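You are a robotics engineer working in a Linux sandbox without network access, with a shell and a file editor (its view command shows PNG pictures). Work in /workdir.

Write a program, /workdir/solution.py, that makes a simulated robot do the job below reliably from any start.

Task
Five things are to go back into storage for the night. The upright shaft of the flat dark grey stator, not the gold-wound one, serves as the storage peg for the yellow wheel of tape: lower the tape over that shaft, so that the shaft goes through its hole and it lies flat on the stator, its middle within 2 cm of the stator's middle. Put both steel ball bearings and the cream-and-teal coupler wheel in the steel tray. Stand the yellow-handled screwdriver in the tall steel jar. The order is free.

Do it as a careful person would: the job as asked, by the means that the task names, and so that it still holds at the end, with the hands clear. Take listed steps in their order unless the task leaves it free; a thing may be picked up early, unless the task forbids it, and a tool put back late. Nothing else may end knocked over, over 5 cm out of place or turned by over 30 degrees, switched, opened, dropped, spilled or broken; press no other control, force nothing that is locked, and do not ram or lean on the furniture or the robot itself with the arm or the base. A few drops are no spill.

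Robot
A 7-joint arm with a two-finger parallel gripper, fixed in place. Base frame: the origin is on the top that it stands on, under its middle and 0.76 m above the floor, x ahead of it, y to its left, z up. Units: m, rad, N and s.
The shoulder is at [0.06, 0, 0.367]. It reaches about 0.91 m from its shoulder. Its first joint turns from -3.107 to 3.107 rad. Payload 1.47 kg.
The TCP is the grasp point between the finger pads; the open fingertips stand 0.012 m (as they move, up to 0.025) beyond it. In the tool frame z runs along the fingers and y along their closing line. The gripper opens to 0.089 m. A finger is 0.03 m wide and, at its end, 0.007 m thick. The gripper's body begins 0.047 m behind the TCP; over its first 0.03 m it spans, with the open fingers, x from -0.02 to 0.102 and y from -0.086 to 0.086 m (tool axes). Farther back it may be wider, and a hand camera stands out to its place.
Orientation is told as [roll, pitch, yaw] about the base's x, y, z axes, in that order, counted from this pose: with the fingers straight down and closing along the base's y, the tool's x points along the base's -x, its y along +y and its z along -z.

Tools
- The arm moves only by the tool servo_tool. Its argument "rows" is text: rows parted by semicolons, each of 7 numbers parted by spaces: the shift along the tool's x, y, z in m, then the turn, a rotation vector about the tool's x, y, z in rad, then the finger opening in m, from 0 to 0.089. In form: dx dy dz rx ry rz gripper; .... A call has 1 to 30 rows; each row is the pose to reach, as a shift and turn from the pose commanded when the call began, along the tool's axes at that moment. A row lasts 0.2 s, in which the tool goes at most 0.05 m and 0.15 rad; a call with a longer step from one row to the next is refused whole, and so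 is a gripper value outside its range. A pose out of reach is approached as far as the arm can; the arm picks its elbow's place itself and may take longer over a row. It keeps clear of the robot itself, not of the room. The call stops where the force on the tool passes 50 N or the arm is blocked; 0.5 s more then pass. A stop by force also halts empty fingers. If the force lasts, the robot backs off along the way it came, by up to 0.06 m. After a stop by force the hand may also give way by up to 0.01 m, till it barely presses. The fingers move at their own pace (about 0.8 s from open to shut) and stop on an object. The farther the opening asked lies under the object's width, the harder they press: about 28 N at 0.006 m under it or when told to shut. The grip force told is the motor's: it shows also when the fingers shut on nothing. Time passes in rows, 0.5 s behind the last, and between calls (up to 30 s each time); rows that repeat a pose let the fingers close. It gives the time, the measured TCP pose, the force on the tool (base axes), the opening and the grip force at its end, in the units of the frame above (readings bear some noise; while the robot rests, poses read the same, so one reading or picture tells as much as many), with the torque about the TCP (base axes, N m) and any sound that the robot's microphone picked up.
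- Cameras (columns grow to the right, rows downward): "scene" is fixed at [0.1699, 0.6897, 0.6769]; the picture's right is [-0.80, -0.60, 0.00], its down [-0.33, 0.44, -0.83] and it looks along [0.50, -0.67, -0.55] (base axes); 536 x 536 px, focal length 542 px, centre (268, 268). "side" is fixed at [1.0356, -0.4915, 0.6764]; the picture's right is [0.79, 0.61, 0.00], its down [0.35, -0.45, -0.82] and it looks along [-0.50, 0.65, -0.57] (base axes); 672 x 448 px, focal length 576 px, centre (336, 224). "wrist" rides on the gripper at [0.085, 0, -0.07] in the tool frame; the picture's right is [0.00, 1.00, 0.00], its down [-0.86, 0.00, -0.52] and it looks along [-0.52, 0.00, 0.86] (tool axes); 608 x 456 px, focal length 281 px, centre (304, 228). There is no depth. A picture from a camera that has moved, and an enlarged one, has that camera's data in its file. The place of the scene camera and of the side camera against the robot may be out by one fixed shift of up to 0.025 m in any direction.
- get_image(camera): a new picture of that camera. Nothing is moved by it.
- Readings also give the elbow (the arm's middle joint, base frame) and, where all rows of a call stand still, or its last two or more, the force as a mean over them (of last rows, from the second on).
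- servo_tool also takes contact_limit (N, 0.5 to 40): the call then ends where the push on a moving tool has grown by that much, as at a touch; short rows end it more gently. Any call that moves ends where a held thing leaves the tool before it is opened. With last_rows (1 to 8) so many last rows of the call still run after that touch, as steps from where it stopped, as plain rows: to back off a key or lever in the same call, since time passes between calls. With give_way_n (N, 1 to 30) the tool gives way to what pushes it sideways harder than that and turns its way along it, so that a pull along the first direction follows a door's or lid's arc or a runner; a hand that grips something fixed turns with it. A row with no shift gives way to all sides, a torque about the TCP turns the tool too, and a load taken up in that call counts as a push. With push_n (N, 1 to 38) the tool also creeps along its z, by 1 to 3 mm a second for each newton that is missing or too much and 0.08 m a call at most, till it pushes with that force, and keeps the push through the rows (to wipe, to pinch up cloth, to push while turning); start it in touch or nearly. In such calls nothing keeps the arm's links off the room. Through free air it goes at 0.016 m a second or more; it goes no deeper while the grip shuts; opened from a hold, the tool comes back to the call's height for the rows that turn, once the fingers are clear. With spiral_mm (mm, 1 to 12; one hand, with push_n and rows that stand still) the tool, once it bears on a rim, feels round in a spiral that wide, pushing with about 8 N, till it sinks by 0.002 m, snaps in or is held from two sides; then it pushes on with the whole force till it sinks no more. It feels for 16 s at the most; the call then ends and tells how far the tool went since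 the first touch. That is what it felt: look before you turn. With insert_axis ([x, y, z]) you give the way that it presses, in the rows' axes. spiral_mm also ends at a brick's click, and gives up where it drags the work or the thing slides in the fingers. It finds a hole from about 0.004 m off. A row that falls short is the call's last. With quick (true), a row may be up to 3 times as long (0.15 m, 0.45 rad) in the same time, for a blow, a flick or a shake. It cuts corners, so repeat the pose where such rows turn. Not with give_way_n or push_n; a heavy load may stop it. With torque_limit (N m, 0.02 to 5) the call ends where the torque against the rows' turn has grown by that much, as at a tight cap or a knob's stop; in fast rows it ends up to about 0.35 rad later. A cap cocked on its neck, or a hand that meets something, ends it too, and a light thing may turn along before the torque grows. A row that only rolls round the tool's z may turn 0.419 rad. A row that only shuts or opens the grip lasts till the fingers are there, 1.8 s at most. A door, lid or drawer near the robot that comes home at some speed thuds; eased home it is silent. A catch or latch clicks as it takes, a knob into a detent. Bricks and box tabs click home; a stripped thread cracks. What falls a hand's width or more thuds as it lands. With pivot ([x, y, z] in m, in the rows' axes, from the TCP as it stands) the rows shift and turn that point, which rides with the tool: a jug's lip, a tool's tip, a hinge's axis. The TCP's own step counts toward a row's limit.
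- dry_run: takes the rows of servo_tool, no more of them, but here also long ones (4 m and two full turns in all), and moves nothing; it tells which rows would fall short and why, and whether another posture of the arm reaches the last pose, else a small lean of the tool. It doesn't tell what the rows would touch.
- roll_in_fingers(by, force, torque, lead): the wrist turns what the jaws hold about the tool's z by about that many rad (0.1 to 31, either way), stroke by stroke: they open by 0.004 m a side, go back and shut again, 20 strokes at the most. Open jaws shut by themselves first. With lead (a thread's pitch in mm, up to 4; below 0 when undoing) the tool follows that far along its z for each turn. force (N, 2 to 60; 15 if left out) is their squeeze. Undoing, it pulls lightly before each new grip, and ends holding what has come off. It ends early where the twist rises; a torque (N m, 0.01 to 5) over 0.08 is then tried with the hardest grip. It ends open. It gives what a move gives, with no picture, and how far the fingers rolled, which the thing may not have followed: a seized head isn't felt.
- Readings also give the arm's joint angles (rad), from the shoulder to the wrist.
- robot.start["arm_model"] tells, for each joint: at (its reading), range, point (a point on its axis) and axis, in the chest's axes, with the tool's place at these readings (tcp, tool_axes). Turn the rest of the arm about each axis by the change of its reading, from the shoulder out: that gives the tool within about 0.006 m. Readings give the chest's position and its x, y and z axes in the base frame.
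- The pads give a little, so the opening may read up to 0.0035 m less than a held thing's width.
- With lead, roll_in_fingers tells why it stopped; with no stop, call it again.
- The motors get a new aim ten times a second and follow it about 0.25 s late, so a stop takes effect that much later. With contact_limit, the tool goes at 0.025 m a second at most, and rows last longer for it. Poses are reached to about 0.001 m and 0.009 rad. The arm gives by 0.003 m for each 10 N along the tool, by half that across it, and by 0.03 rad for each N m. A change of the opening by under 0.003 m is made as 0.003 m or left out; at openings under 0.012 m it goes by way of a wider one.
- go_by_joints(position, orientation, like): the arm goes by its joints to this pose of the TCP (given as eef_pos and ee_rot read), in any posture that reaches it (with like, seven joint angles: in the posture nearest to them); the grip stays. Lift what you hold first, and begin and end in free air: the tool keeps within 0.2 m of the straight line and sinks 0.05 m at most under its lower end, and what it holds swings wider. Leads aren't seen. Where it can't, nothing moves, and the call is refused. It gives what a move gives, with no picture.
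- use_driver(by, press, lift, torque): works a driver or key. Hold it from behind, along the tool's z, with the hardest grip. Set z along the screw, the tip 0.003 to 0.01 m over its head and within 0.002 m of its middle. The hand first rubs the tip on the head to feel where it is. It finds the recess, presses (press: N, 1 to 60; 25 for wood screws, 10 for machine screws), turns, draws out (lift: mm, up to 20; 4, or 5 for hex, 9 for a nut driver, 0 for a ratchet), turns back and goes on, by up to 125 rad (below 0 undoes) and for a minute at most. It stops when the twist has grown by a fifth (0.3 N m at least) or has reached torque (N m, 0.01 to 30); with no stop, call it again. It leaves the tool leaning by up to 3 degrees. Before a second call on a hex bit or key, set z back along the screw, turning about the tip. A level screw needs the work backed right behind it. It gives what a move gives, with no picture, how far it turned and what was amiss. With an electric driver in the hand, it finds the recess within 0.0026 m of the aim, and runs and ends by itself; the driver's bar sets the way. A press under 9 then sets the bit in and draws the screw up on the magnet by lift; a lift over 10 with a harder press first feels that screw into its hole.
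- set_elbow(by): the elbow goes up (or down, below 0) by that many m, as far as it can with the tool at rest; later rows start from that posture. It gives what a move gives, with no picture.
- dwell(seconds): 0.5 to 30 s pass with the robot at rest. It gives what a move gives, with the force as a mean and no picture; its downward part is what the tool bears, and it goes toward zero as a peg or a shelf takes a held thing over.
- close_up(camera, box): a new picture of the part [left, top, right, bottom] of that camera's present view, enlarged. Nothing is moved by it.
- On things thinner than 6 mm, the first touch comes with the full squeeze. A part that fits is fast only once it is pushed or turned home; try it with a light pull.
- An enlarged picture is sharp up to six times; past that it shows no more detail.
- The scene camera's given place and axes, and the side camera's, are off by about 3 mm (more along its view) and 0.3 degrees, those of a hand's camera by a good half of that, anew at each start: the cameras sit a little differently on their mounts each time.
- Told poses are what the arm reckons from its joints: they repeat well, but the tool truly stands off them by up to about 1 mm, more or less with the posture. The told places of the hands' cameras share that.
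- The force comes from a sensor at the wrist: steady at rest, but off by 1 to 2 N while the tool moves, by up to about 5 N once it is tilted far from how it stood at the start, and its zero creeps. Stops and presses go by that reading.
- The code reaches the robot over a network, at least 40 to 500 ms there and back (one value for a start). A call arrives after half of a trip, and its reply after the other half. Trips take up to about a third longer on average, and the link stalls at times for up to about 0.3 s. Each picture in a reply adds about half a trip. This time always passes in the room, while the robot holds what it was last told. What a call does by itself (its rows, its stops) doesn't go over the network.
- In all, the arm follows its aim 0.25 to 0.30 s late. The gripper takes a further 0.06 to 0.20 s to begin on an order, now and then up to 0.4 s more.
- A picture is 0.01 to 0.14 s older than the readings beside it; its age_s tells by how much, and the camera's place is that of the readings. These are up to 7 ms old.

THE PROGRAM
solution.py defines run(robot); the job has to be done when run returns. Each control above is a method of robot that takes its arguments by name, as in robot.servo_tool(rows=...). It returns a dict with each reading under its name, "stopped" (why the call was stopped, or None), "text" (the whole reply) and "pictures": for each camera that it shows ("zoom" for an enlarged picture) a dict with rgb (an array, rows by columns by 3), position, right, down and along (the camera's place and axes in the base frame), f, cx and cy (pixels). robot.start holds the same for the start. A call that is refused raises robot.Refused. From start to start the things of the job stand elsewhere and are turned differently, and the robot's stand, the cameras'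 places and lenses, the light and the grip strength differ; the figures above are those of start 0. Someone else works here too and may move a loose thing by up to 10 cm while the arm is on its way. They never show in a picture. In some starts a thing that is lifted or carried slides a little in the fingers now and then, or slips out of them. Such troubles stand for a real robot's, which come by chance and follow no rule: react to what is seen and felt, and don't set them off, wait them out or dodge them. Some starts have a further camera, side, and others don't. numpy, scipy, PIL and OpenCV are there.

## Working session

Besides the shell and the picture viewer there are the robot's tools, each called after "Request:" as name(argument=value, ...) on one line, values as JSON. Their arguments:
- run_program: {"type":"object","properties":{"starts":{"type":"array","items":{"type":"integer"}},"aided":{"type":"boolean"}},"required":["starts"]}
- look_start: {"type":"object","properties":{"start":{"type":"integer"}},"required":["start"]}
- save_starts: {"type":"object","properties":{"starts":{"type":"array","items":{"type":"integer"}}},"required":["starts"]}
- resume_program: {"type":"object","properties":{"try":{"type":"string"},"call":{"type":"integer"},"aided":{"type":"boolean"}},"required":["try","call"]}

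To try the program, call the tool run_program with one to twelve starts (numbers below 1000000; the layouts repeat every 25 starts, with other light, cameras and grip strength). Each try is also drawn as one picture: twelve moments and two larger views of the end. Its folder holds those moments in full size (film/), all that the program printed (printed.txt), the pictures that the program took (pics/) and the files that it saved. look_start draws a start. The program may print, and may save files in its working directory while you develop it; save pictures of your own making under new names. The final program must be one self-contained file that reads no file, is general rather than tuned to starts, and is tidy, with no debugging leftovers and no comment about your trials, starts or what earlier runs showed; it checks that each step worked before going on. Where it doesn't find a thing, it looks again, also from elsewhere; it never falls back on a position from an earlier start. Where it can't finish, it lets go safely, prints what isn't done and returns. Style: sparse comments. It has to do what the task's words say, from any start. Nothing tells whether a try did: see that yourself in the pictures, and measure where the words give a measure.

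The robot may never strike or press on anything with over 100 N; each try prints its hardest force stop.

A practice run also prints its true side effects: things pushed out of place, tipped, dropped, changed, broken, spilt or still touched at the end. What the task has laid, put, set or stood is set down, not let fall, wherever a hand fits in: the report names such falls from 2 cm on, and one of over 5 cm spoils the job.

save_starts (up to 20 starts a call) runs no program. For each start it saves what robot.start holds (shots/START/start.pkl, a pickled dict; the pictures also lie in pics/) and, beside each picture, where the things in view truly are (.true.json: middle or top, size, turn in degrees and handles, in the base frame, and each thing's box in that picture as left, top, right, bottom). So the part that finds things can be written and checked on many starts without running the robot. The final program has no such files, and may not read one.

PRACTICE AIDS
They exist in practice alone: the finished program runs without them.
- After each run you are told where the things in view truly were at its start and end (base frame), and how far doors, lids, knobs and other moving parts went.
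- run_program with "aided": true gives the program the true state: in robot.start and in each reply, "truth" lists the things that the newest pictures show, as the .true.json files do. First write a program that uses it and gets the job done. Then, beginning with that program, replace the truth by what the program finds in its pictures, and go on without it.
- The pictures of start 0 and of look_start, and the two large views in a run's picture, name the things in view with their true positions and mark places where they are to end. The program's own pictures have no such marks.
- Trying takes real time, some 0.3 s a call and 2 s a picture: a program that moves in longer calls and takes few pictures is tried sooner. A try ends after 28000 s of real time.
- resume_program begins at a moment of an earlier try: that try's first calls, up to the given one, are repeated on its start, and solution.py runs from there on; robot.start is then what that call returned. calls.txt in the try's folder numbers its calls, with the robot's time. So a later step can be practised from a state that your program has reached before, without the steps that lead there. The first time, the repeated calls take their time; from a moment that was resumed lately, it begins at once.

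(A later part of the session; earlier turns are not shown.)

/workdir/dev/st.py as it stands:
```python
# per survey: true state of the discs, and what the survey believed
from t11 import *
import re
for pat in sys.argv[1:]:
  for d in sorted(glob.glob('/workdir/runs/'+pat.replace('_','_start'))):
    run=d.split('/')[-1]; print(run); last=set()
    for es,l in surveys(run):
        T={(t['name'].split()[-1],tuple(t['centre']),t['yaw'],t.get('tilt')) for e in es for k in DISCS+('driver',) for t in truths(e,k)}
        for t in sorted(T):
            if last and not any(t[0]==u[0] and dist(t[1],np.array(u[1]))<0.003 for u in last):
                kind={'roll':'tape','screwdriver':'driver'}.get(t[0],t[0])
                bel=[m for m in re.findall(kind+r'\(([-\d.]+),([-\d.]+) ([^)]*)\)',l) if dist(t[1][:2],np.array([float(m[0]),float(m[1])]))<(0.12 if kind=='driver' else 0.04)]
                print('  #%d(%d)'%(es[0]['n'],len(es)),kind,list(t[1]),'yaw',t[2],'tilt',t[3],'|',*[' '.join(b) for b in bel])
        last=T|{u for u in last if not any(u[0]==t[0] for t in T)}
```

```bash
cd /workdir; cat src/d_job.py
```

```text
# ---------------------------------------------------------------- the job

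COUNT = {"stator": 1, "tray": 1, "jar": 1, "stand": 1, "coupler": 1, "tape": 1, "bearing": 2, "driver": 1}
HOME = {"bearing": "tray", "coupler": "tray", "tape": "stator", "driver": "jar"}
NAMES = {"coupler": "the coupler", "tape": "the tape", "bearing": "a ball bearing", "driver": "the screwdriver"}
WIDTH = {"coupler": 0.049, "tape": 0.0515, "bearing": 0.0315, "driver": 0.022}
# How high above a thing's foot the fingertips stay.
TIP_HEIGHT = {"coupler": 0.009, "tape": 0.006, "bearing": 0.002, "driver": 0.002}
# Places to look from: swing from the middle of the work, distance out, height and tilt.
STATIONS = ((0.0, 0.74, 0.34, 0.7), (0.0, 0.58, 0.34, 0.55), (0.0, 0.42, 0.36, 0.3), (-0.12, 0.68, 0.36, 0.9),
            (0.25, 0.66, 0.36, 0.6), (0.35, 0.42, 0.34, 0.2), (-0.3, 0.4, 0.3, 0.15), (-0.25, 0.62, 0.28, 0.45))
# The driver's handle: distance from the tip and radius.
HANDLE = ((0.184, 0.009), (0.235, 0.0113), (0.259, 0.0112), (0.268, 0.0078))
SWINGS = np.arange(-2.7, 2.71, 0.1)
# Ways to open the hand round a thing: cost, spare opening and how far the pads are set off its middle.
GRIPS = ((0.0, 0.02, 0.0), (0.6, 0.012, 0.0), (2.0, 0.014, 0.005), (2.0, 0.014, -0.005),
         (3.5, 0.014, 0.011), (3.5, 0.014, -0.011))
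DISCS = ("coupler", "tape", "bearing")
SLANT = 0.4
MOST_SETBACKS = 6


@dataclass
class Load:
    """A thing in the fingers: its foot (the driver's tip) and the way up from there, in the tool frame."""
    kind: str
    foot: np.ndarray
    axis: np.ndarray
    taken_at: np.ndarray
    edgewise: bool = False

    def parts(self):
        """Points round each convex part."""
        if self.kind == "driver":
            shapes = ([(height, BLADE_RADIUS) for height in np.linspace(0, NECK, 16)], HANDLE)
        else:
            shapes = ([(0, RADIUS[self.kind]), (TOP[self.kind], RADIUS[self.kind])],)
        across = np.array([0.0, 1.0, 0.0])
        spokes = unit(np.arange(16) * np.pi / 8) @ [across, np.cross(across, self.axis)]
        return [np.concatenate([self.foot + height * self.axis + radius * spokes for height, radius in shape])
                for shape in shapes]

    def follow_swivel(self, picture, point, axes):
        """The driver can swivel between the pads: fit its handle to the yellow in the picture; gives the change."""
        yellow = ramp(yellowness(picture.log), 0.2, 0.6) - 0.5
        length = -self.foot[0] / self.axis[0]
        pivot = self.foot + length * self.axis
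        handle = self.parts()[1] - pivot

        def cover(angle):
            corners = (Rotation.from_rotvec([0, angle, 0]).apply(handle) + pivot) @ axes.T + point
            return max(yellow[picture.mask(corners + aside * axes[:, 1])].sum() for aside in (-0.0015, 0, 0.0015))

        angle = max(np.arange(-1.0, 1.0, 0.02), key=cover)
        self.axis = Rotation.from_rotvec([0, angle, 0]).apply(self.axis)
        self.foot = pivot - length * self.axis
        return abs(angle)


def strongest(sightings):
    """The best sightings, as many of each kind as there are."""
    things = []
    for thing in sorted(sightings, key=lambda sighting: -sighting.score):
        same = [other for other in things if other.kind == thing.kind]
        if len(same) < COUNT[thing.kind] and all(dist(thing.xy, other.xy) > 0.025 for other in same):
            things.append(thing)
    return things


def first(things, kind):
    return next((thing for thing in things if thing.kind == kind), None)


def lacking(sightings):
    """Kinds not yet seen for sure. A driver that stands in the jar can look faintly like a lying one."""
    sure = [thing.kind for thing in strongest(sightings) if thing.kind != "driver" or thing.score > 0.9]
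    return [kind for kind, count in COUNT.items() if sure.count(kind) < count]


def in_tray(thing, tray):
    return tray is not None and bool(np.all(np.abs(turn2(thing.xy - tray.xy, -tray.angle)) < TRAY_HALF - 0.012))


def sight(picture, kind, things):
    """Every thing of a kind in a picture, be it on the bench, in the tray or on the stator."""
    found = [thing for thing in find(picture, kind, picture.position, 0.42) if dist(thing.xy, SHOULDER[:2]) < 1.0]
    home = first(things, HOME.get(kind))
    if home and home.kind == "tray":
        found = ([thing for thing in found if not in_tray(thing, home)]
                 + [thing for thing in find(picture, kind, home.xy, 0.13, TRAY_FLOOR, 0.75) if in_tray(thing, home)])
    elif home and home.kind == "stator":
        found = ([thing for thing in found if dist(thing.xy, home.xy) > 0.08]
                 + [thing for thing in find(picture, kind, home.xy, 0.07, home.top) if dist(thing.xy, home.xy) < 0.07])
    return found


def levelled(thing, things, pictures):
    """A disc may have landed on another thing: it lies at the height where the pictures agree on its place."""
    def agreement(option):
        return sum(found.score for picture in pictures
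                   for found in search(picture, thing.kind, FINDERS[thing.kind], option.xy, 0.004, option.base, ease=0.6))

    options = []
    for support in things:
        if thing.kind in DISCS and support.kind != thing.kind and thing.base + 0.005 < support.top < 0.04:
            xy = thing.xy + (thing.eye[:2] - thing.xy) * (support.top - thing.base) / (thing.eye[2] - thing.top)
            if clearance(np.array([[*xy, support.top]]), blocks_of(support)) < 0.006:
                options.append(replace(thing, xy=xy, base=support.top))
    return next((option for option in options if agreement(option) > agreement(thing) + 0.5), thing)


def middle_direction(things):
    azimuths = [azimuth(thing.xy) for thing in things]
    return (min(azimuths) + max(azimuths)) / 2


def viewpoint(thing, back, height, swing=0.0):
    """A pose from which the thing shows above the fingers in the picture."""
    far, heading = dist(thing.xy, SHOULDER[:2]), azimuth(thing.xy) + swing
    out = max(far - back, 0.45)
    tilt = 0.3 + np.arctan2(far - out, height + 0.1 - thing.top)
    return pose_at(np.r_[SHOULDER[:2] + out * unit(heading), height], heading, tilt)


class Job:
    def __init__(self, robot):
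        self.robot, self.arm = robot, Arm(robot)
        self.things, self.load, self.direction = [], None, 0.0
        self.first_views, self.first_discs = [], []
        self.setbacks, self.dice = Counter(), np.random.default_rng(0)

    # ------------------------------------------------------------ what is where

    def one(self, kind):
        return first(self.things, kind)

    def blocks(self, without=None):
        return ROBOT_BLOCKS + [b for thing in self.things if thing is not without for b in blocks_of(thing)]

    def stored(self, thing):
        home = self.one(HOME[thing.kind])
        if thing.kind == "tape":
            return home is not None and thing.base > 0 and dist(thing.xy, home.xy) < 0.018
        return thing.standing if thing.kind == "driver" else in_tray(thing, home)

    def undone(self):
        done = Counter(thing.kind for thing in self.things if thing.kind in HOME and self.stored(thing))
        return [kind for kind in HOME for _ in range(COUNT[kind] - done[kind])]

    def look(self):
        return self.arm.look(self.load.parts() if self.load else ())

    def station(self, swing, out, height, tilt):
        heading = self.direction + swing
        return pose_at(np.r_[SHOULDER[:2] + out * unit(heading), height], heading, tilt)

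    def unfold(self):
        """Find where the work lies, first by the fixed cameras, and bring the hand over it."""
        arm = self.arm
        pictures = [Picture(data) for name, data in self.robot.start["pictures"].items() if name != "wrist"]
        seen = [thing for picture in pictures for kind in ("coupler", "tape", "stator")
                for thing in find(picture, kind, np.array([0.4, 0.0]), 0.75)[:1]]
        if seen:
            self.direction = float(np.median([azimuth(thing.xy) for thing in seen]))
        arm.move(np.r_[SHOULDER[:2] + 0.35 * unit(azimuth(arm.pose)), 0.43, arm.pose[3:]])
        if not arm.jump(self.station(*STATIONS[2])):
            self.travel(self.station(*STATIONS[2]))
        picture = self.look()
        seen = strongest([thing for kind in COUNT for thing in sight(picture, kind, [])])
        if seen:
            self.direction = middle_direction(seen)

    def viewpoints(self, seen):
        """Over the bench, then over the home of whatever is still missing, then from the sides."""
        yield from (self.station(*station) for station in STATIONS[:3])
        for kind, aim in product(HOME, ((0.12, 0.34, 0.08), (0.2, 0.32, -0.08))):
            home = first(strongest(seen), HOME[kind])
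            if home and kind in lacking(seen):
                yield viewpoint(home, *aim)
        yield from (self.station(*station) for station in STATIONS[3:])

    def survey(self):
        """Look from one place after another until everything has been seen."""
        arm, pictures, unsearched, seen = self.arm, [], [], []
        arm.opening = OPEN
        for pose in self.viewpoints(seen):
            if not arm.follow(self.route(arm.pose, pose)) and arm.twisted():
                self.untwist()
                arm.follow(self.route(arm.pose, pose))
            picture = self.look()
            pictures.append(picture)
            unsearched.append(picture)
            seen += [t for thing in self.things if not (thing.standing or thing.edgewise)
                     for t in find_in_place(picture, thing)]
            if len(pictures) >= 3:
                for kind in lacking(seen):
                    seen += [thing for view in unsearched for thing in sight(view, kind, strongest(seen))]
                seen[:] = [levelled(thing, strongest(seen), pictures) for thing in seen]
                unsearched = []
                if first(seen, "jar") and "driver" in lacking(seen):
                    seen += find_standing(pictures, first(strongest(seen), "jar"))
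            if not lacking(seen):
                break
        found = strongest(seen)
        if not self.first_views:
            self.first_views, self.first_discs = pictures, [thing for thing in found if thing.kind in DISCS]
        self.things = found + [thing for thing in self.things if thing.kind not in HOME and not first(found, thing.kind)]
        for kind in DISCS:
            if kind in lacking(found) and self.one(HOME[kind]) and self.first_discs:
                self.things += self.find_tipped(kind, pictures)[:1]
        if self.things:
            self.direction = middle_direction(self.things)
        say("survey", len(pictures), self.direction, self.things)
        if arm.twisted():
            self.untwist()

    def find_tipped(self, kind, pictures):
        """A disc that slipped may stand on its edge, somewhere near the way to its home."""
        ways = np.concatenate([np.linspace(disc.xy, self.one(HOME[kind]).xy, 10) for disc in self.first_discs])
        return [thing for thing in find_edgewise(pictures, self.first_views, self.first_discs, kind, ways.mean(0))
                if np.linalg.norm(ways - thing.xy, axis=1).min() < 0.12
                and clearance(np.array([[*thing.xy, 0.0]]), self.blocks(self.one("tray"))) > 0]

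    def see_again(self, thing, picture):
        """Correct a thing's place from a picture; gives how far it had moved, or None if it isn't seen."""
        others = [other for other in self.things if other.kind == thing.kind and other is not thing]
        found = (find_in_place(picture, levelled(thing, self.things, [picture]))
                 or [t for t in find(picture, thing.kind, thing.xy, 0.13, thing.base)
                     if all(dist(t.xy, other.xy) > 0.015 for other in others)])
        say("see", thing, found)
        if not found:
            return None
        moved = dist(thing.xy, found[0].xy)
        thing.xy, thing.angle, thing.base, thing.eye = found[0].xy, found[0].angle, found[0].base, found[0].eye
        return moved

    # ------------------------------------------------------------ moving about

    def ranked(self, options, kind):
        """Options by their cost; after a setback the order is shaken, so that another one is tried."""
        shake = 0.4 * self.setbacks[kind]
        return [option[1:] for option in sorted(options, key=lambda option: option[0] + shake * self.dice.random())]

    def route(self, start, goal, without=None):
        """The lowest way to a pose that clears everything: straight, or else up, across and down."""
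        body = np.concatenate([hand_points(max(self.arm.gap, self.arm.opening))] + (self.load.parts() if self.load else []))
        blocks = self.blocks(without)

        def free(pose):
            points = to_world(pose, body)
            return points[:, 2].min() > 0.038 and clearance(points, blocks) > 0.009

        if all(map(free, [start] + between(start, goal, 0.015, 0.1))):
            return [goal]
        for height in max(start[2], goal[2]) + np.arange(0, 0.3, 0.01):
            up, down = (raised(pose, height - pose[2]) for pose in (start, goal))
            across = [up] + between(up, down, 0.015, 0.1)
            if all(map(free, across)):
                # A load comes down again as soon as it can.
                while self.load and across and free(raised(across[-1], goal[2] - height)):
                    down = across.pop()
                way = [up, down, raised(down, goal[2] - height), goal]
                return [b for a, b in zip([start] + way, way) if dist(a, b) > 1e-6] or [goal]
        raise Trouble("no free way for the hand")

    def travel(self, goal, without=None):
        self.arm.move(*self.route(self.arm.pose, goal, without), step=0.03 if self.load else 0.04)
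        self.check_grip()

    def untwist(self):
        """Renew the arm's posture, high over the middle of the bench where the hand may swing."""
        pose = self.station(*STATIONS[1])
        self.arm.follow(self.route(self.arm.pose, pose))
        if dist(self.arm.pose[:3], pose[:3]) < 0.06:
            self.arm.jump(pose)

    # ------------------------------------------------------------ picking up

    def grasp_pose(self, thing, heading, tilt, aside):
        widest = thing.base + (RADIUS[thing.kind] if thing.edgewise else TOP[thing.kind] - 0.003)
        height = thing.base + TIP_HEIGHT[thing.kind] + 0.015 * abs(np.sin(tilt))
        pose = pose_at(np.r_[thing.xy, height], heading, tilt)
        aside *= 2.5 if thing.kind == "driver" else 1.6 if thing.edgewise else 1
        pose[:2] += (max(widest - height, 0) * np.tan(tilt) + aside) * unit(heading)
        pose[:3] -= fingertip(WIDTH[thing.kind] - 0.002) * frame(pose)[:, 2]
        return pose

    def grasp_ways(self, thing, flats):
        """Headings and tilts for the hand, each with its cost. The driver is held with the fingers slanted to its tip."""
        if thing.kind == "driver":
            return [(3 * (SLANT - slant) + 2.5 * (way > 0), thing.angle + np.pi * (way < 0), way * slant)
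                    for way in (-1, 1) for slant in np.linspace(SLANT, 0, 5)]
        headings = azimuth(thing.xy) + SWINGS if flats is None else flats + np.arange(8) * np.pi / 4
        if thing.edgewise:
            headings = thing.angle + np.arange(0, 2 * np.pi, np.pi / 2 if thing.kind == "coupler" else np.pi)
        # A far tray is reached with a tilted hand, so the coupler, which goes in last, is gripped that way.
        wanted = 0.36 * ramp(dist(self.one("tray").xy, SHOULDER[:2]), 0.68, 0.77) if thing.kind == "coupler" else 0.0
        return [(3 * abs(tilt - wanted), heading, tilt) for heading in headings for tilt in 0.12 * np.arange(-2, 4)]

    def plan_grasp(self, thing, picture=None):
        """The pose and the opening that leave the most room round the hand."""
        kind, outward, blocks = thing.kind, azimuth(thing.xy), self.blocks(thing)
        flats = flats_angle(picture, thing) if picture and kind == "coupler" else None
        clutter = clutter_points(picture, thing.xy) - thing.xy if picture else np.zeros((0, 2))
        clutter = clutter[np.linalg.norm(clutter, axis=1) > RADIUS[kind] + 0.004]
        options = []
        for extra, spare, aside in GRIPS:
            opening = WIDTH[kind] + spare
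            points = hand_points(opening)
            for cost, heading, tilt in self.grasp_ways(thing, flats):
                pose = self.grasp_pose(thing, heading, tilt, aside)
                shallow = kind == "bearing" and not thing.edgewise and aside * tilt < -0.0013
                if shallow or abs(pose[3] - outward) > 2.75 or not (in_reach(pose) and in_reach(raised(pose, 0.09))):
                    continue
                room = clearance(to_world(pose, points), blocks)
                along, across = np.abs(turn2(clutter, -heading)).T
                under = np.sum((along < 0.018) & (across < opening / 2 + 0.012))
                cost += (3 * ramp(room, 0.018, 0.0) + min(under / 30, 1.5) + 0.25 * abs(pose[3] - outward)
                         + 0.3 * abs(pose[3] - self.arm.pose[3]) * bool(picture) + extra
                         + 0.5 * ramp(stretch(pose), 0.62, 0.636))
                if room > 0.002:
                    options.append((cost, pose, opening))
        if not options:
            raise Trouble("there is no room to grip it")
        return self.ranked(options, kind)[0]

    def approach(self, thing):
        """Hover over a thing, following it if it has been moved; gives the picture from there."""
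        for _ in range(4):
            view = raised(self.plan_grasp(thing)[0], 0.1)
            view[4] = max(view[4], 0.0)
            self.travel(view)
            picture = self.look()
            moved = self.see_again(thing, picture)
            if moved is None:
                break
            if moved < 0.02:
                return picture
        raise Trouble("it is not where it was")

    def pick(self, thing):
        arm, kind = self.arm, thing.kind
        pose, arm.opening = self.plan_grasp(thing, None if thing.edgewise else self.approach(thing))
        say("grasp", pose, arm.opening)
        self.travel(raised(pose, max(thing.top, TOP["tray"]) - thing.base + 0.008), thing)
        if arm.feel(pose) and arm.pose[2] > pose[2] + 0.003:
            raise Trouble("the fingers met something on their way down")
        arm.grip(0.014 if thing.edgewise else WIDTH[kind] - 0.012)
        foot, axis = np.r_[thing.xy, thing.base], UP
        if kind == "driver":
            foot = np.r_[thing.xy + HANDLE_MIDDLE * unit(thing.angle), BLADE_RADIUS]
            axis = normed(np.r_[thing.xy, thing.top] - foot)
        self.load = Load(kind, to_tool(arm.pose, foot) * [1, 0, 1], normed(axis @ frame(arm.pose) * [1, 0, 1]),
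                         arm.pose, thing.edgewise)
        self.things.remove(thing)
        self.check_grip()
        say("load", self.load.foot, self.load.axis, bool(self.look()))
        arm.move(raised(arm.pose, 0.105 if kind == "driver" else 0.046 - thing.base), step=0.03)
        self.check_grip()

    def holding(self):
        return self.load is not None and self.arm.opening + 0.005 < self.arm.gap < WIDTH[self.load.kind] + 0.005

    def check_grip(self):
        if self.load and not self.holding():
            raise Trouble("it is not in the fingers")

    def check_swivel(self, picture):
        self.check_grip()
        change = self.load.follow_swivel(picture, self.arm.told_point, self.arm.told_axes)
        say("swivel", change, self.load.foot, self.load.axis)
        return change

    # ------------------------------------------------------------ setting down

    def holding_pose(self, foot, heading, lean=0.0):
        """The pose that puts the load's foot on a point, with the load level or leaning a little."""
        pose = pose_at(foot, heading, np.arctan2(self.load.axis[0], -self.load.axis[2]) + lean)
        pose[:3] -= frame(pose) @ self.load.foot
        return pose

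    def set_down(self, pose, early, force=3.0):
        """Lower the load till it is felt to rest, at most `early` above the pose."""
        touched = self.arm.feel(raised(pose, -0.016), force)
        say("touch", touched, self.arm.pose[2] - pose[2])
        self.check_grip()
        if not touched or self.arm.pose[2] > pose[2] + early:
            raise Trouble("it did not come to rest where it should")

    def release(self, thing, spare=0.014):
        self.arm.grip(WIDTH[self.load.kind] + spare)
        self.load = None
        self.things.append(thing)

    def plan_spot(self, spots, floor):
        """Of spots with their costs, the best one with room. A disc held on edge is leant so that it tips flat."""
        kind, options = self.load.kind, []
        radius, others = RADIUS[kind], [thing for thing in self.things if thing.kind in HOME]
        leans = (-0.55, 0.55, 0.7) if self.load.edgewise else np.arange(-2, 8) / 10
        for cost, xy in spots:
            apart = min([dist(xy, thing.xy) - radius - RADIUS[thing.kind] for thing in others] + [1.0])
            cost += ramp(apart, 0.03, 0.0) + 2 * dist(xy, SHOULDER[:2])
            options += [(cost + 3 * abs(lean) + 0.2 * abs(heading - self.arm.pose[3]), xy, heading, lean)
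                        for heading in azimuth(xy) + SWINGS[::3] for lean in leans if apart > 0.005]
        points, blocks = hand_points(WIDTH[kind] + 0.014), self.blocks()
        for room, (xy, heading, lean) in product((0.008, 0.003), self.ranked(options, kind)):
            pose = self.holding_pose(np.r_[xy, floor + radius * abs(np.sin(lean))], heading, lean)
            if in_reach(pose) and in_reach(raised(pose, 0.1)) and clearance(to_world(pose, points), blocks) > room:
                say("spot", pose)
                return pose, Thing(kind, xy, base=floor)
        raise Trouble("there is no free spot for it")

    def lay(self, pose, thing):
        self.set_down(pose, 0.016)
        self.release(thing)
        self.arm.move(raised(self.arm.pose, 0.06))

    def put_in_tray(self):
        tray, inner = self.one("tray"), TRAY_HALF - RADIUS[self.load.kind]
        grid = np.array(list(product(np.linspace(-1, 1, 13), np.linspace(-1, 1, 9)))) * (inner - 0.014)
        costs = ramp(np.min(inner - np.abs(grid), axis=1), 0.028, 0.01)
        for _ in range(3):
            pose, thing = self.plan_spot(zip(costs, tray.xy + turn2(grid, tray.angle)), TRAY_FLOOR)
            self.travel(raised(pose, TOP["tray"] + 0.007))
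            if (self.see_again(tray, self.look()) or 0) < 0.018:
                break
        self.lay(pose, thing)

    def lay_flat(self):
        pose, thing = self.plan_spot([(2.0 * (disc.kind == "bearing"), disc.xy) for disc in self.first_discs], 0.0)
        self.travel(raised(pose, 0.042))
        self.lay(pose, thing)

    def plan_over_shaft(self):
        stator = self.one("stator")
        points, blocks = hand_points(WIDTH["tape"] + 0.014), self.blocks(stator)
        options = []
        for swing in SWINGS:
            pose = self.holding_pose(np.r_[stator.xy, stator.top], azimuth(stator.xy) + swing)
            room = clearance(to_world(pose, points), blocks)
            if room > 0.004 and in_reach(pose) and in_reach(raised(pose, 0.1)):
                options.append((3 * ramp(room, 0.02, 0.0) + 0.3 * abs(pose[3] - self.arm.pose[3]) + 0.2 * abs(swing), pose))
        if not options:
            raise Trouble("there is no room over the stator")
        return self.ranked(options, "tape")[0][0]

    def put_on_shaft(self):
        arm, stator = self.arm, self.one("stator")
        over = SHAFT_TOP + 0.01 - stator.top
        for _ in range(3):
            pose = self.plan_over_shaft()
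            self.travel(raised(pose, over) - np.r_[0.035 * unit(pose[3]), np.zeros(4)])
            moved = self.see_again(stator, self.look())
            if moved is None:
                raise Trouble("the stator is not where it was")
            if moved < 0.015:
                break
        pose = self.holding_pose(np.r_[stator.xy, stator.top], pose[3])
        arm.move(raised(pose, over - 0.004))
        self.set_down(pose, 0.01, force=2.5)
        self.release(Thing("tape", stator.xy, base=stator.top))
        arm.move(raised(arm.pose, 0.07))

    def driver_pose(self, tip, side, toward, lean):
        """The pose that holds the driver with its tip on a point, leaning toward a direction."""
        up = np.r_[np.sin(lean) * unit(toward), np.cos(lean)]
        ahead = np.r_[unit(toward + side * np.pi / 2), 0]
        across = np.array([0.0, np.sign(self.load.axis[0]), 0.0])
        held = np.array([self.load.axis, across, np.cross(self.load.axis, across)])
        axes = np.array([up, np.cross(ahead, up), ahead]).T @ held
        return tilted_pose(tip - axes @ self.load.foot, axes)

    def plan_jar(self):
        """The way over the jar, and the poses with the tip on its floor and with the driver leaning on its rim."""
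        jar, blocks = self.one("jar"), self.blocks()
        points, outward = hand_points(WIDTH["driver"] + 0.03), azimuth(jar.xy)
        resting = np.arctan2(JAR_FOOT + JAR_MOUTH - 0.014, jar.top - JAR_FLOOR)
        steps = ((0.0, jar.top + 0.02, 0.35), (0.02, JAR_FLOOR, 0.35), (JAR_FOOT - 0.006, JAR_FLOOR + 0.002, resting))
        options = []
        for side, swing in product((1, -1), np.arange(-0.3, 1.3, 0.1)):
            toward = outward - side * (np.pi / 2 + swing)
            poses = [self.driver_pose(np.r_[jar.xy - back * unit(toward), z], side, toward, lean) for back, z, lean in steps]
            room = min(clearance(to_world(pose, points), blocks) for pose in poses)
            far = max(map(stretch, poses))
            if room > 0.006 and far < 0.636:
                options.append((2 * ramp(room, 0.03, 0.0) + abs(poses[1][3] - azimuth(poses[1]))
                                + ramp(far, 0.61, 0.636) + 0.4 * (side < 0), *poses))
        for entry, floor, rest in self.ranked(options, "driver")[:12]:
            way = self.route(self.arm.pose, entry)
            if self.arm.can_reach(way + [floor, rest]):
                return way, floor, rest
        raise Trouble("the jar is out of reach")

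    def put_in_jar(self):
        arm, jar = self.arm, self.one("jar")
        self.check_swivel(self.look())
        for aim in ((0.17, 0.39), (0.22, 0.4, 0.1), (0.22, 0.4, -0.1)):
            self.travel(viewpoint(jar, *aim))
            picture = self.look()
            self.check_swivel(picture)
            if self.see_again(jar, picture) is not None:
                break
        else:
            raise Trouble("the jar is not where it was")
        for _ in range(3):
            way, floor, rest = self.plan_jar()
            say("jar poses", way, floor, rest)
            arm.move(*way, step=0.03)
            if self.check_swivel(self.look()) < 0.07:
                break
        if arm.feel(floor + 0.2 * (way[-1] - floor)):
            raise Trouble("its tip met something on the way into the jar")
        self.set_down(floor, 0.022)
        if not steel_below(self.look(), jar):
            raise Trouble("its tip is not in the jar")
        arm.move(raised(arm.pose, 0.002), raised(rest, arm.pose[2] - floor[2]), step=0.012)
        handle = to_world(arm.pose, self.load.foot + HANDLE_MIDDLE * self.load.axis)
        self.release(Thing("driver", handle[:2], np.arctan2(*(jar.xy - handle[:2])[::-1]), base=handle[2]), spare=0.03)
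        arm.move(arm.pose - np.r_[0.08 * frame(arm.pose)[:, 2], np.zeros(3)], step=0.02)

    def let_go(self):
        """Lay what is still held back where it was taken from, and lift the hand clear."""
        arm = self.arm
        if self.holding():
            lowest = to_world(self.load.taken_at, np.concatenate(self.load.parts()))[:, 2].min()
            try:
                self.travel(raised(self.load.taken_at, 0.046 - lowest))
            except Trouble:
                pass
        if self.holding():
            arm.feel(raised(arm.pose, self.load.taken_at[2] - 0.012 - arm.pose[2]))
        if self.load:
            arm.grip(WIDTH[self.load.kind] + 0.014)
        self.load = None
        arm.follow([raised(arm.pose, max(0.0, 0.12 - arm.pose[2]))])

    # ------------------------------------------------------------ all of it

    def next_thing(self):
        waiting = [thing for kind in HOME for thing in self.things
                   if thing.kind == kind and self.one(HOME[kind]) and not self.stored(thing)
                   and self.setbacks[kind] < MOST_SETBACKS]
        return min(waiting, key=lambda thing: self.setbacks[thing.kind] // 4, default=None)

    def work(self):
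        put = {"tray": self.put_in_tray, "stator": self.put_on_shaft, "jar": self.put_in_jar}
        self.unfold()
        self.survey()
        if lacking(self.things):
            self.survey()
        while thing := self.next_thing():
            before = self.undone().count(thing.kind)
            try:
                self.pick(thing)
                if thing.edgewise and thing.kind == "tape":
                    self.lay_flat()
                else:
                    put[HOME[thing.kind]]()
            except Trouble as trouble:
                say("TROUBLE", thing.kind, trouble, bool(self.look()))
                self.let_go()
            self.survey()
            self.setbacks[thing.kind] += self.undone().count(thing.kind) >= before


def run(robot):
    job = Job(robot)
    try:
        job.work()
    except (Trouble, robot.Refused) as trouble:
        print(f"Stopped early: {trouble}")
        job.let_go()
    for kind in job.undone():
        print(f"Not done: {NAMES[kind]} was not seen at its place at the {HOME[kind]}.")
```

```bash
cd /workdir; cat dev/sab3.py dev/debug.py; cat dev/t12.py dev/t11.py; ls runs | tail -20; cd dev; python3 st.py '019_*' | cut -c1-220 | head -60
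```

```text
# ---- development only: the tape is let fall near the stator
_shaft = Job.put_on_shaft
def _tumble(s):
    d = s.__dict__
    if "luck" not in d:
        d["luck"] = np.random.default_rng(int(abs(sum(np.asarray(s.robot.start["pictures"]["scene"]["position"]))) * 1e6)); d["drops"] = 0
    stator = s.one("stator")
    if s.drops >= 4 or s.load.edgewise: return _shaft(s)
    s.drops += 1; s.setbacks["tape"] = -1
    way = normed(s.first_discs[[t.kind for t in s.first_discs].index("tape")].xy - stator.xy)
    xy = stator.xy + turn2(way, s.luck.uniform(-0.3, 0.3)) * (s.luck.uniform(0.014, 0.034) if s.luck.random() < 0.45 else s.luck.uniform(0.058, 0.085))
    pose = s.holding_pose(np.r_[xy, 0.077], s.plan_over_shaft()[3])
    s.travel(pose); s.arm.grip(WIDTH["tape"] + 0.012); s.load = None
    s.arm.move(raised(pose, 0.06))
    raise Trouble("forced %.3f" % dist(xy, stator.xy))
Job.put_on_shaft = _tumble
Job.ranked = lambda s, options, kind: [o[1:] for o in sorted(options, key=lambda o: o[0] + 0.4 * max(s.setbacks[kind], 0) * s.dice.random())]
HOME.pop("driver")


# ---- development only
import pickle, traceback
_LINES = []
def _fmt(x):
    if isinstance(x, Thing): return "%s(%.4f,%.4f a%.2f s%.2f b%.3f%s)" % (x.kind, *x.xy, x.angle, x.score, x.base, " EDGE" * x.edgewise)
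    if isinstance(x, (list, tuple)): return "[" + " ".join(map(_fmt, x)) + "]"
    if isinstance(x, np.ndarray): return str(np.round(x, 4).tolist())
    if isinstance(x, float): return "%.4f" % x
    return str(x)
def say(*a): _LINES.append(" ".join(map(_fmt, a)))
class _Recorder:
    def __init__(s, robot):
        s.robot, s.start, s.Refused, s.log, s.n, s.last = robot, robot.start, robot.Refused, [], 0, robot.start
    def __getattr__(s, name):
        def call(**kw):
            o = getattr(s.robot, name)(**kw); s.n += 1
            if "eef_pos" in o:
                s.last = o
                say(" #%d" % s.n, name[:5], "t", o["time_s"], o["eef_pos"], "F", o["wrist_force"], "gap", o["finger_gap"], "%.0fN" % o["gripper_force"], "q", np.round(o["joint angles"], 1), "ez %.2f" % o["elbow"][2], (o["stopped"] or "")[:150], *[l for l in o["text"].split("\n") if "sound" in l or "heard" in l or "short" in l])
            else: say(" #%d" % s.n, name, kw.get("camera", ""), o["text"][:200] if name == "dry_run" else "")
            for c, p in o.get("pictures", {}).items():
                s.log.append(dict(n=s.n, cam=c, pic={k: (v if k != "rgb" else cv2.imencode(".png", v)[1]) for k, v in p.items()}, truth=o.get("truth"), state={k: s.last[k] for k in ("eef_pos", "ee_rot", "finger_gap")}))
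            return o
        return call
_run = run
def run(robot):
    rec = _Recorder(robot)
    try: _run(rec)
    except Exception: say(traceback.format_exc()); print(_LINES[-1][-600:])
    finally:
        open("log.txt", "w").write("\n".join(_LINES) + "\n")
        pickle.dump(rec.log, open("log.pkl", "wb"))
        for l in _LINES:
            if l.startswith("TROUBLE"): print(l[:160])
from t11 import *
for d in sorted(glob.glob('/workdir/runs/01[5-9]_*')):
    run=d.split('/')[-1]; S=list(surveys(run)); first_=[pic_of(e) for e in S[0][0]]; done=set(); n=0
    for es,l in S[1:]:
        if len(es)<10: continue
        T={k:{(tuple(t['centre']),t['yaw'],t.get('tilt')) for e in es for t in truths(e,k)} for k in DISCS+('driver',)}
        key=tuple(sorted((k,tuple(np.round(t[0],2))) for k in DISCS for t in T[k] if 20<(t[2] or 0)<160 or (k=='coupler' and t[2]>20)))
        if key in done: continue
        done.add(key); P=[pic_of(e) for e in es]; dr=float(l.split()[2]); mid=SHOULDER[:2]+0.58*unit(dr)
        for k in DISCS:
            f=find_edgewise(P,first_,k,mid); pos=[t for t in T[k] if 20<(t[2] or 0)<160 or (k=='coupler' and t[2]>20)]
            out=''
            for t in pos:
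                h=[x for x in f if dist(x.xy,np.array(t[0][:2]))<0.02]
                out+=' POS tilt %d: '%t[2]+('s%.2f err %s da %d'%(h[0].score,((h[0].xy-t[0][:2])*1000).round(),np.degrees(wrap(2*(h[0].angle-np.radians(t[1]+90)))/2)) if h else 'MISS')
            neg=[x for x in f if all(dist(x.xy,np.array(t[0][:2]))>RADIUS[kk]+0.005 for kk in DISCS for t in T[kk])]
            if out or neg: print(run,es[0]['n'],k,out,'| FP',[(x.xy.round(2).tolist(),round(x.score,2)) for x in neg[:2]])
# edgewise finder and levels on logged surveys: t11.py run n_from kind
from lg import *
import time
def surveys(run):
    lines=open(f'/workdir/runs/{run}/log.txt').read().split('\n'); es={e['n']:e for e in entries(run)}; ns=[]
    for l in lines:
        w=l.split()
        if len(w)>1 and w[1]=='get_image': ns.append(int(w[0][1:]))
        if l.startswith('survey'): yield [es[n] for n in ns[-int(w[1]):]], l
if __name__=='__main__':
    for run,k,kind in (('015_start28',1,'bearing'),('015_start31',5,'coupler')):
        S=list(surveys(run)); first_=[pic_of(e) for e in S[0][0][:3]]
        for es,l in S[k:k+3]:
            P=[pic_of(e) for e in es]; t=time.time()
            f=find_edgewise(P,first_,kind,np.array([0.62,0.1]))
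            print(run,es[0]['n'],[(x.xy.round(4).tolist(),round(np.degrees(x.angle)),round(x.score,2)) for x in f],[(t['centre'],t['yaw'],t.get('tilt')) for t in truths(es[1],kind)],round(time.time()-t,1))
    for run,k in (('016_start42',2),('015_start33',2)):
        es,l=list(surveys(run))[k]; P=[pic_of(e) for e in es]
        T=strongest([t for kind in ('tray','stator','coupler','tape') for p in P for t in sight(p,kind,[])])
        seen=[t for p in P for t in sight(p,'bearing',T)]
        print(run,[(t['centre']) for t in truths(es[1],'bearing')])
        for t in seen:
            u=levelled(t,T+strongest(seen),P); print('  ',t.xy.round(4),t.base,round(t.score,2),'->',u.xy.round(4),u.base)
016_start49
016_start50
016_start51
017_start1
017_start16
017_start2
017_start3
017_start8
018_start12
018_start16
018_start2
018_start21
018_start3
018_start5
019_start0
019_start10
019_start13
019_start4
019_start6
019_start9
019_start0
  #23(3) bearing [0.72, 0.017, 0.009] yaw -18.0 tilt 0 | 0.7215 0.0163 a0.00 s0.98 b0.004
  #58(3) bearing [0.759, -0.033, 0.009] yaw -101.0 tilt 0 | 0.7601 -0.0329 a0.00 s0.97 b0.004
  #76(3) coupler [0.805, 0.012, 0.017] yaw -111.0 tilt 0 | 0.8059 0.0119 a0.00 s0.99 b0.004
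  #94(3) tape [0.648, 0.168, 0.009] yaw 149.0 tilt 180 | 0.6520 0.1664 a0.00 s0.99 b0.000
  #114(10) tape [0.6, 0.238, 0.024] yaw 166.0 tilt 138 |
019_start10
  #23(3) bearing [0.783, -0.006, 0.009] yaw -126.0 tilt 0 | 0.7838 -0.0045 a0.00 s0.97 b0.004
  #41(3) bearing [0.822, 0.03, 0.009] yaw 22.0 tilt 0 | 0.8227 0.0315 a0.00 s0.90 b0.004
  #59(3) coupler [0.881, -0.003, 0.017] yaw -157.0 tilt 0 | 0.8821 -0.0015 a0.00 s0.99 b0.004
  #77(3) tape [0.631, 0.194, 0.009] yaw -13.0 tilt 180 | 0.6305 0.1950 a0.00 s0.99 b0.000
  #95(8) tape [0.506, 0.263, 0.051] yaw 11.0 tilt 123 |
019_start13
  #22(3) bearing [0.663, 0.111, 0.005] yaw -115.0 tilt 0 | 0.6653 0.1109 a0.00 s0.99 b0.000
  #36(3) bearing [0.655, 0.033, 0.005] yaw -115.0 tilt 0 | 0.6571 0.0330 a0.00 s0.99 b0.000
  #54(3) bearing [0.786, -0.007, 0.009] yaw -131.0 tilt 0 | 0.7873 -0.0075 a0.00 s0.98 b0.004
  #72(3) bearing [0.847, -0.028, 0.009] yaw 14.0 tilt 0 | 0.8491 -0.0288 a0.00 s0.96 b0.004
  #90(2) coupler [0.894, -0.022, 0.017] yaw -159.0 tilt 0 | 0.8965 -0.0227 a0.00 s0.99 b0.004
  #106(3) tape [0.713, 0.229, 0.009] yaw -17.0 tilt 180 | 0.7150 0.2289 a0.00 s0.97 b0.000
  #124(3) tape [0.67, 0.25, 0.021] yaw -66.0 tilt 150 | 0.6748 0.2517 a0.00 s0.86 b0.000
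  #150(3) tape [0.731, 0.158, 0.009] yaw -94.0 tilt 0 | 0.7323 0.1583 a0.00 s0.99 b0.000
  #170(3) tape [0.619, 0.259, 0.034] yaw -97.0 tilt 0 | 0.6204 0.2589 a0.00 s0.99 b0.025
  #189(5) tape [0.589, 0.284, 0.034] yaw -87.0 tilt 0 | 0.5908 0.2846 a0.00 s0.99 b0.025
019_start4
  #23(3) bearing [0.731, 0.018, 0.009] yaw 60.0 tilt 0 | 0.7334 0.0192 a0.00 s0.98 b0.004
  #40(3) bearing [0.393, 0.146, 0.005] yaw -14.0 tilt 0 | 0.3953 0.1473 a0.00 s0.99 b0.000
  #58(3) bearing [0.757, -0.032, 0.009] yaw -22.0 tilt 0 | 0.7596 -0.0308 a0.00 s0.97 b0.004
  #76(3) coupler [0.819, 0.01, 0.017] yaw 23.0 tilt 0 | 0.8218 0.0115 a0.00 s0.99 b0.004
  #94(10) tape [0.484, 0.312, 0.051] yaw -40.0 tilt 52 |
019_start6
  #23(2) bearing [0.718, -0.035, 0.009] yaw 133.0 tilt 0 | 0.7164 -0.0332 a0.00 s0.98 b0.004
  #39(2) bearing [0.757, 0.014, 0.009] yaw -101.0 tilt 0 | 0.7558 0.0161 a0.00 s0.98 b0.004
  #55(2) coupler [0.816, -0.028, 0.017] yaw -24.0 tilt 0 | 0.8141 -0.0257 a0.00 s0.99 b0.004
  #71(8) tape [0.547, 0.259, 0.051] yaw 6.0 tilt 60 |
019_start9
  #19(3) bearing [0.675, 0.069, 0.005] yaw -23.0 tilt 0 | 0.6708 0.0745 a0.00 s0.99 b0.000
  #37(3) bearing [0.752, 0.02, 0.009] yaw -24.0 tilt 0 | 0.7484 0.0260 a0.00 s0.98 b0.004
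  #57(3) bearing [0.762, -0.04, 0.009] yaw -65.0 tilt 0 | 0.7573 -0.0336 a0.00 s0.98 b0.004
  #75(2) coupler [0.817, 0.007, 0.017] yaw 68.0 tilt 0 | 0.8130 0.0124 a0.00 s0.99 b0.004
  #93(10) tape [0.621, 0.29, 0.05] yaw -80.0 tilt 90 |
```

```bash
cd /workdir/dev; cat pp.py crop.py lg.py; grep -n "get_image\|survey\|TROUBLE" ../runs/019_start4/log.txt | tail -16 | cut -c1-200; ls ../runs/019_start4
```

```text
import sys,pickle,cv2,numpy as np
# pp.py out cols width run:n run:n ...
out,cols,w=sys.argv[1],int(sys.argv[2]),int(sys.argv[3]); ims=[]; cache={}
import glob
for a in sys.argv[4:]:
    d,ns=a.split(':'); d=glob.glob('/workdir/runs/'+d.replace('_','_start'))[0]
    L=cache.setdefault(d,None) or pickle.load(open(d+'/log.pkl','rb')); cache[d]=L
    for n in ns.split(','):
        e=min(L,key=lambda e:abs(e['n']-int(n)))
        im=cv2.imdecode(e['pic']['rgb'],1)[...,::-1].copy()
        h=int(w*0.75); s=min(w/im.shape[1],h/im.shape[0]); im=cv2.resize(im,None,fx=s,fy=s,interpolation=cv2.INTER_AREA)
        c=np.zeros((h,w,3),np.uint8); c[:im.shape[0],:im.shape[1]]=im[:h,:w]
        cv2.putText(c,'%s #%d'%(a.split(':')[0],e['n']),(3,14),0,0.5,(0,255,255),1); ims.append(c)
while len(ims)%cols: ims.append(np.zeros_like(ims[0]))
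cv2.imwrite(out,np.vstack([np.hstack(ims[i:i+cols]) for i in range(0,len(ims),cols)]))
# crop.py run kind n0 n1 half [index]: crops about a true thing in each logged wrist picture
from lg import *
run,kind,n0,n1,half=sys.argv[1],sys.argv[2],int(sys.argv[3]),int(sys.argv[4]),float(sys.argv[5]); ims=[]; c=None
es=[e for e in entries(run.replace('_','_start')) if n0<=e['n']<=n1]
c=np.array([t for e in es for t in truths(e,kind)][-1]['centre'])
for e in es:
    P=pic_of(e); uv=P.project(c); r=half*P.focal/dist(c,P.position)
    im=cv2.imdecode(e['pic']['rgb'],1)[...,::-1]
    M=np.array([[r/230,0,uv[0]-r],[0,r/230,uv[1]-r]])
    o=cv2.warpAffine(im,M,(460,460),flags=cv2.WARP_INVERSE_MAP|cv2.INTER_CUBIC)
    cv2.putText(o,'#%d'%e['n'],(3,14),0,0.5,(0,0,255),1); ims.append(o)
while len(ims)%4: ims.append(ims[0]*0)
cv2.imwrite(sys.argv[6] if len(sys.argv)>6 else '/workdir/v/a.png',np.vstack([np.hstack(ims[i:i+4]) for i in range(0,len(ims),4)]))
import sys,glob,pickle,cv2,numpy as np,importlib.util
sys.path.insert(0,'/workdir')
ns={'say':lambda *a:None,'__name__':'lg'}
exec(''.join(open('/workdir/src/'+f).read() for f in ('a_head.py','b_see.py','c_arm.py','d_job.py')),ns)
globals().update(ns)
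NM={'bearing':'ball bearing','coupler':'mixer coupler','tape':'insulating tape roll','driver':'yellow screwdriver','stator':'half-stripped stator','tray':'steel parts tray','jar':'steel mixer jar','stand':'rotor shell'}
def axes_of(st): return Rotation.from_euler('xyz',st['ee_rot']).as_matrix()@np.diag([-1.,1,-1])
def entries(pat,cam='wrist'):
    for d in sorted(glob.glob('/workdir/runs/'+pat)):
        try: L=pickle.load(open(d+'/log.pkl','rb'))
        except Exception: continue
        for e in L:
            if e['cam']==cam and e.get('truth') is not None:
                e['run']=d.split('/')[-1].replace('start',''); yield e
def pic_of(e,hidden=()):
    p=dict(e['pic']); p['rgb']=cv2.imdecode(p['rgb'],1); st=e['state']; A=axes_of(st)
    return Picture(p,[h@A.T+st['eef_pos'] for h in hand_shadow(st['finger_gap'])+list(hidden)] if e['cam']=='wrist' else ())
def truths(e,kind): return [t for t in e['truth'] if t['name']==NM[kind]]
def old_surveys():
    for f in sorted(glob.glob('/workdir/runs/00[56]_*/log.pkl')):
        log=pickle.load(open(f,'rb'))
        T={}
        for e in log:
            for t in e[2]: T[(t['name'],tuple(np.round(t['centre'],2)))]=t
        for i,e in enumerate(log):
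            if e[0]=='wrist' and i>=3:
                p=dict(e[1]); A=np.array([p['right'],p['down'],p['along']]).T@np.array([[0,1,0],[-0.857,0,-0.515],[-0.515,0,0.857]])
                tcp=np.array(p['position'])-A@[0.085,0,-0.07]
                ee=Rotation.from_matrix(A@np.diag([-1.,1,-1])).as_euler('xyz'); p['rgb']=cv2.imencode('.png',np.asarray(p['rgb']))[1]
                yield dict(run=f.split('/')[-2].replace('start',''),n=i,cam='wrist',pic=p,truth=list(T.values()),state=dict(eef_pos=tcp,ee_rot=ee,finger_gap=0.089))
108:survey 3 0.2685 [stand(0.7342,0.3614 a0.00 s1.06 b0.000) tray(0.7849,-0.0079 a3.12 s1.03 b0.000) stator(0.4930,0.2843 a0.00 s1.00 b0.000) coupler(0.8218,0.0115 a0.00 s0.99 b0.004) tape(0.6454,0.18
110: #82 get_image wrist 
116: #86 get_image wrist 
122: #91 get_image wrist 
123:TROUBLE tape forced 0.029 True
126: #94 get_image wrist 
128: #96 get_image wrist 
130: #98 get_image wrist 
132: #100 get_image wrist 
134: #102 get_image wrist 
136: #104 get_image wrist 
138: #106 get_image wrist 
140: #108 get_image wrist 
142: #110 get_image wrist 
144: #112 get_image wrist 
145:survey 10 0.2673 [stand(0.7342,0.3605 a0.00 s1.06 b0.000) tray(0.7845,-0.0077 a3.12 s1.03 b0.000) coupler(0.8220,0.0116 a0.00 s0.99 b0.004) bearing(0.7336,0.0203 a0.00 s0.99 b0.004) bearing(0.7599
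calls.txt
film
film.png
log.pkl
log.txt
pics
printed.txt
solution.py
```

```bash
cd /workdir/dev; python3 crop.py 019_4 tape 94 100 0.09 /workdir/v/a4.png; python3 crop.py 019_6 tape 71 77 0.09 /workdir/v/a6.png; python3 crop.py 019_9 tape 93 99 0.09 /workdir/v/a9.png; python3 crop.py 019_0 tape 114 120 0.09 /workdir/v/a0.png; python3 -c "
import cv2,numpy as np
im=np.vstack([cv2.imread('/workdir/v/a%d.png'%i)[:460] for i in (4,6,9,0)]); cv2.imwrite('/workdir/v/a.png',cv2.resize(im,None,fx=0.6,fy=0.6,interpolation=cv2.INTER_AREA))"
```

```text
(no output)
```

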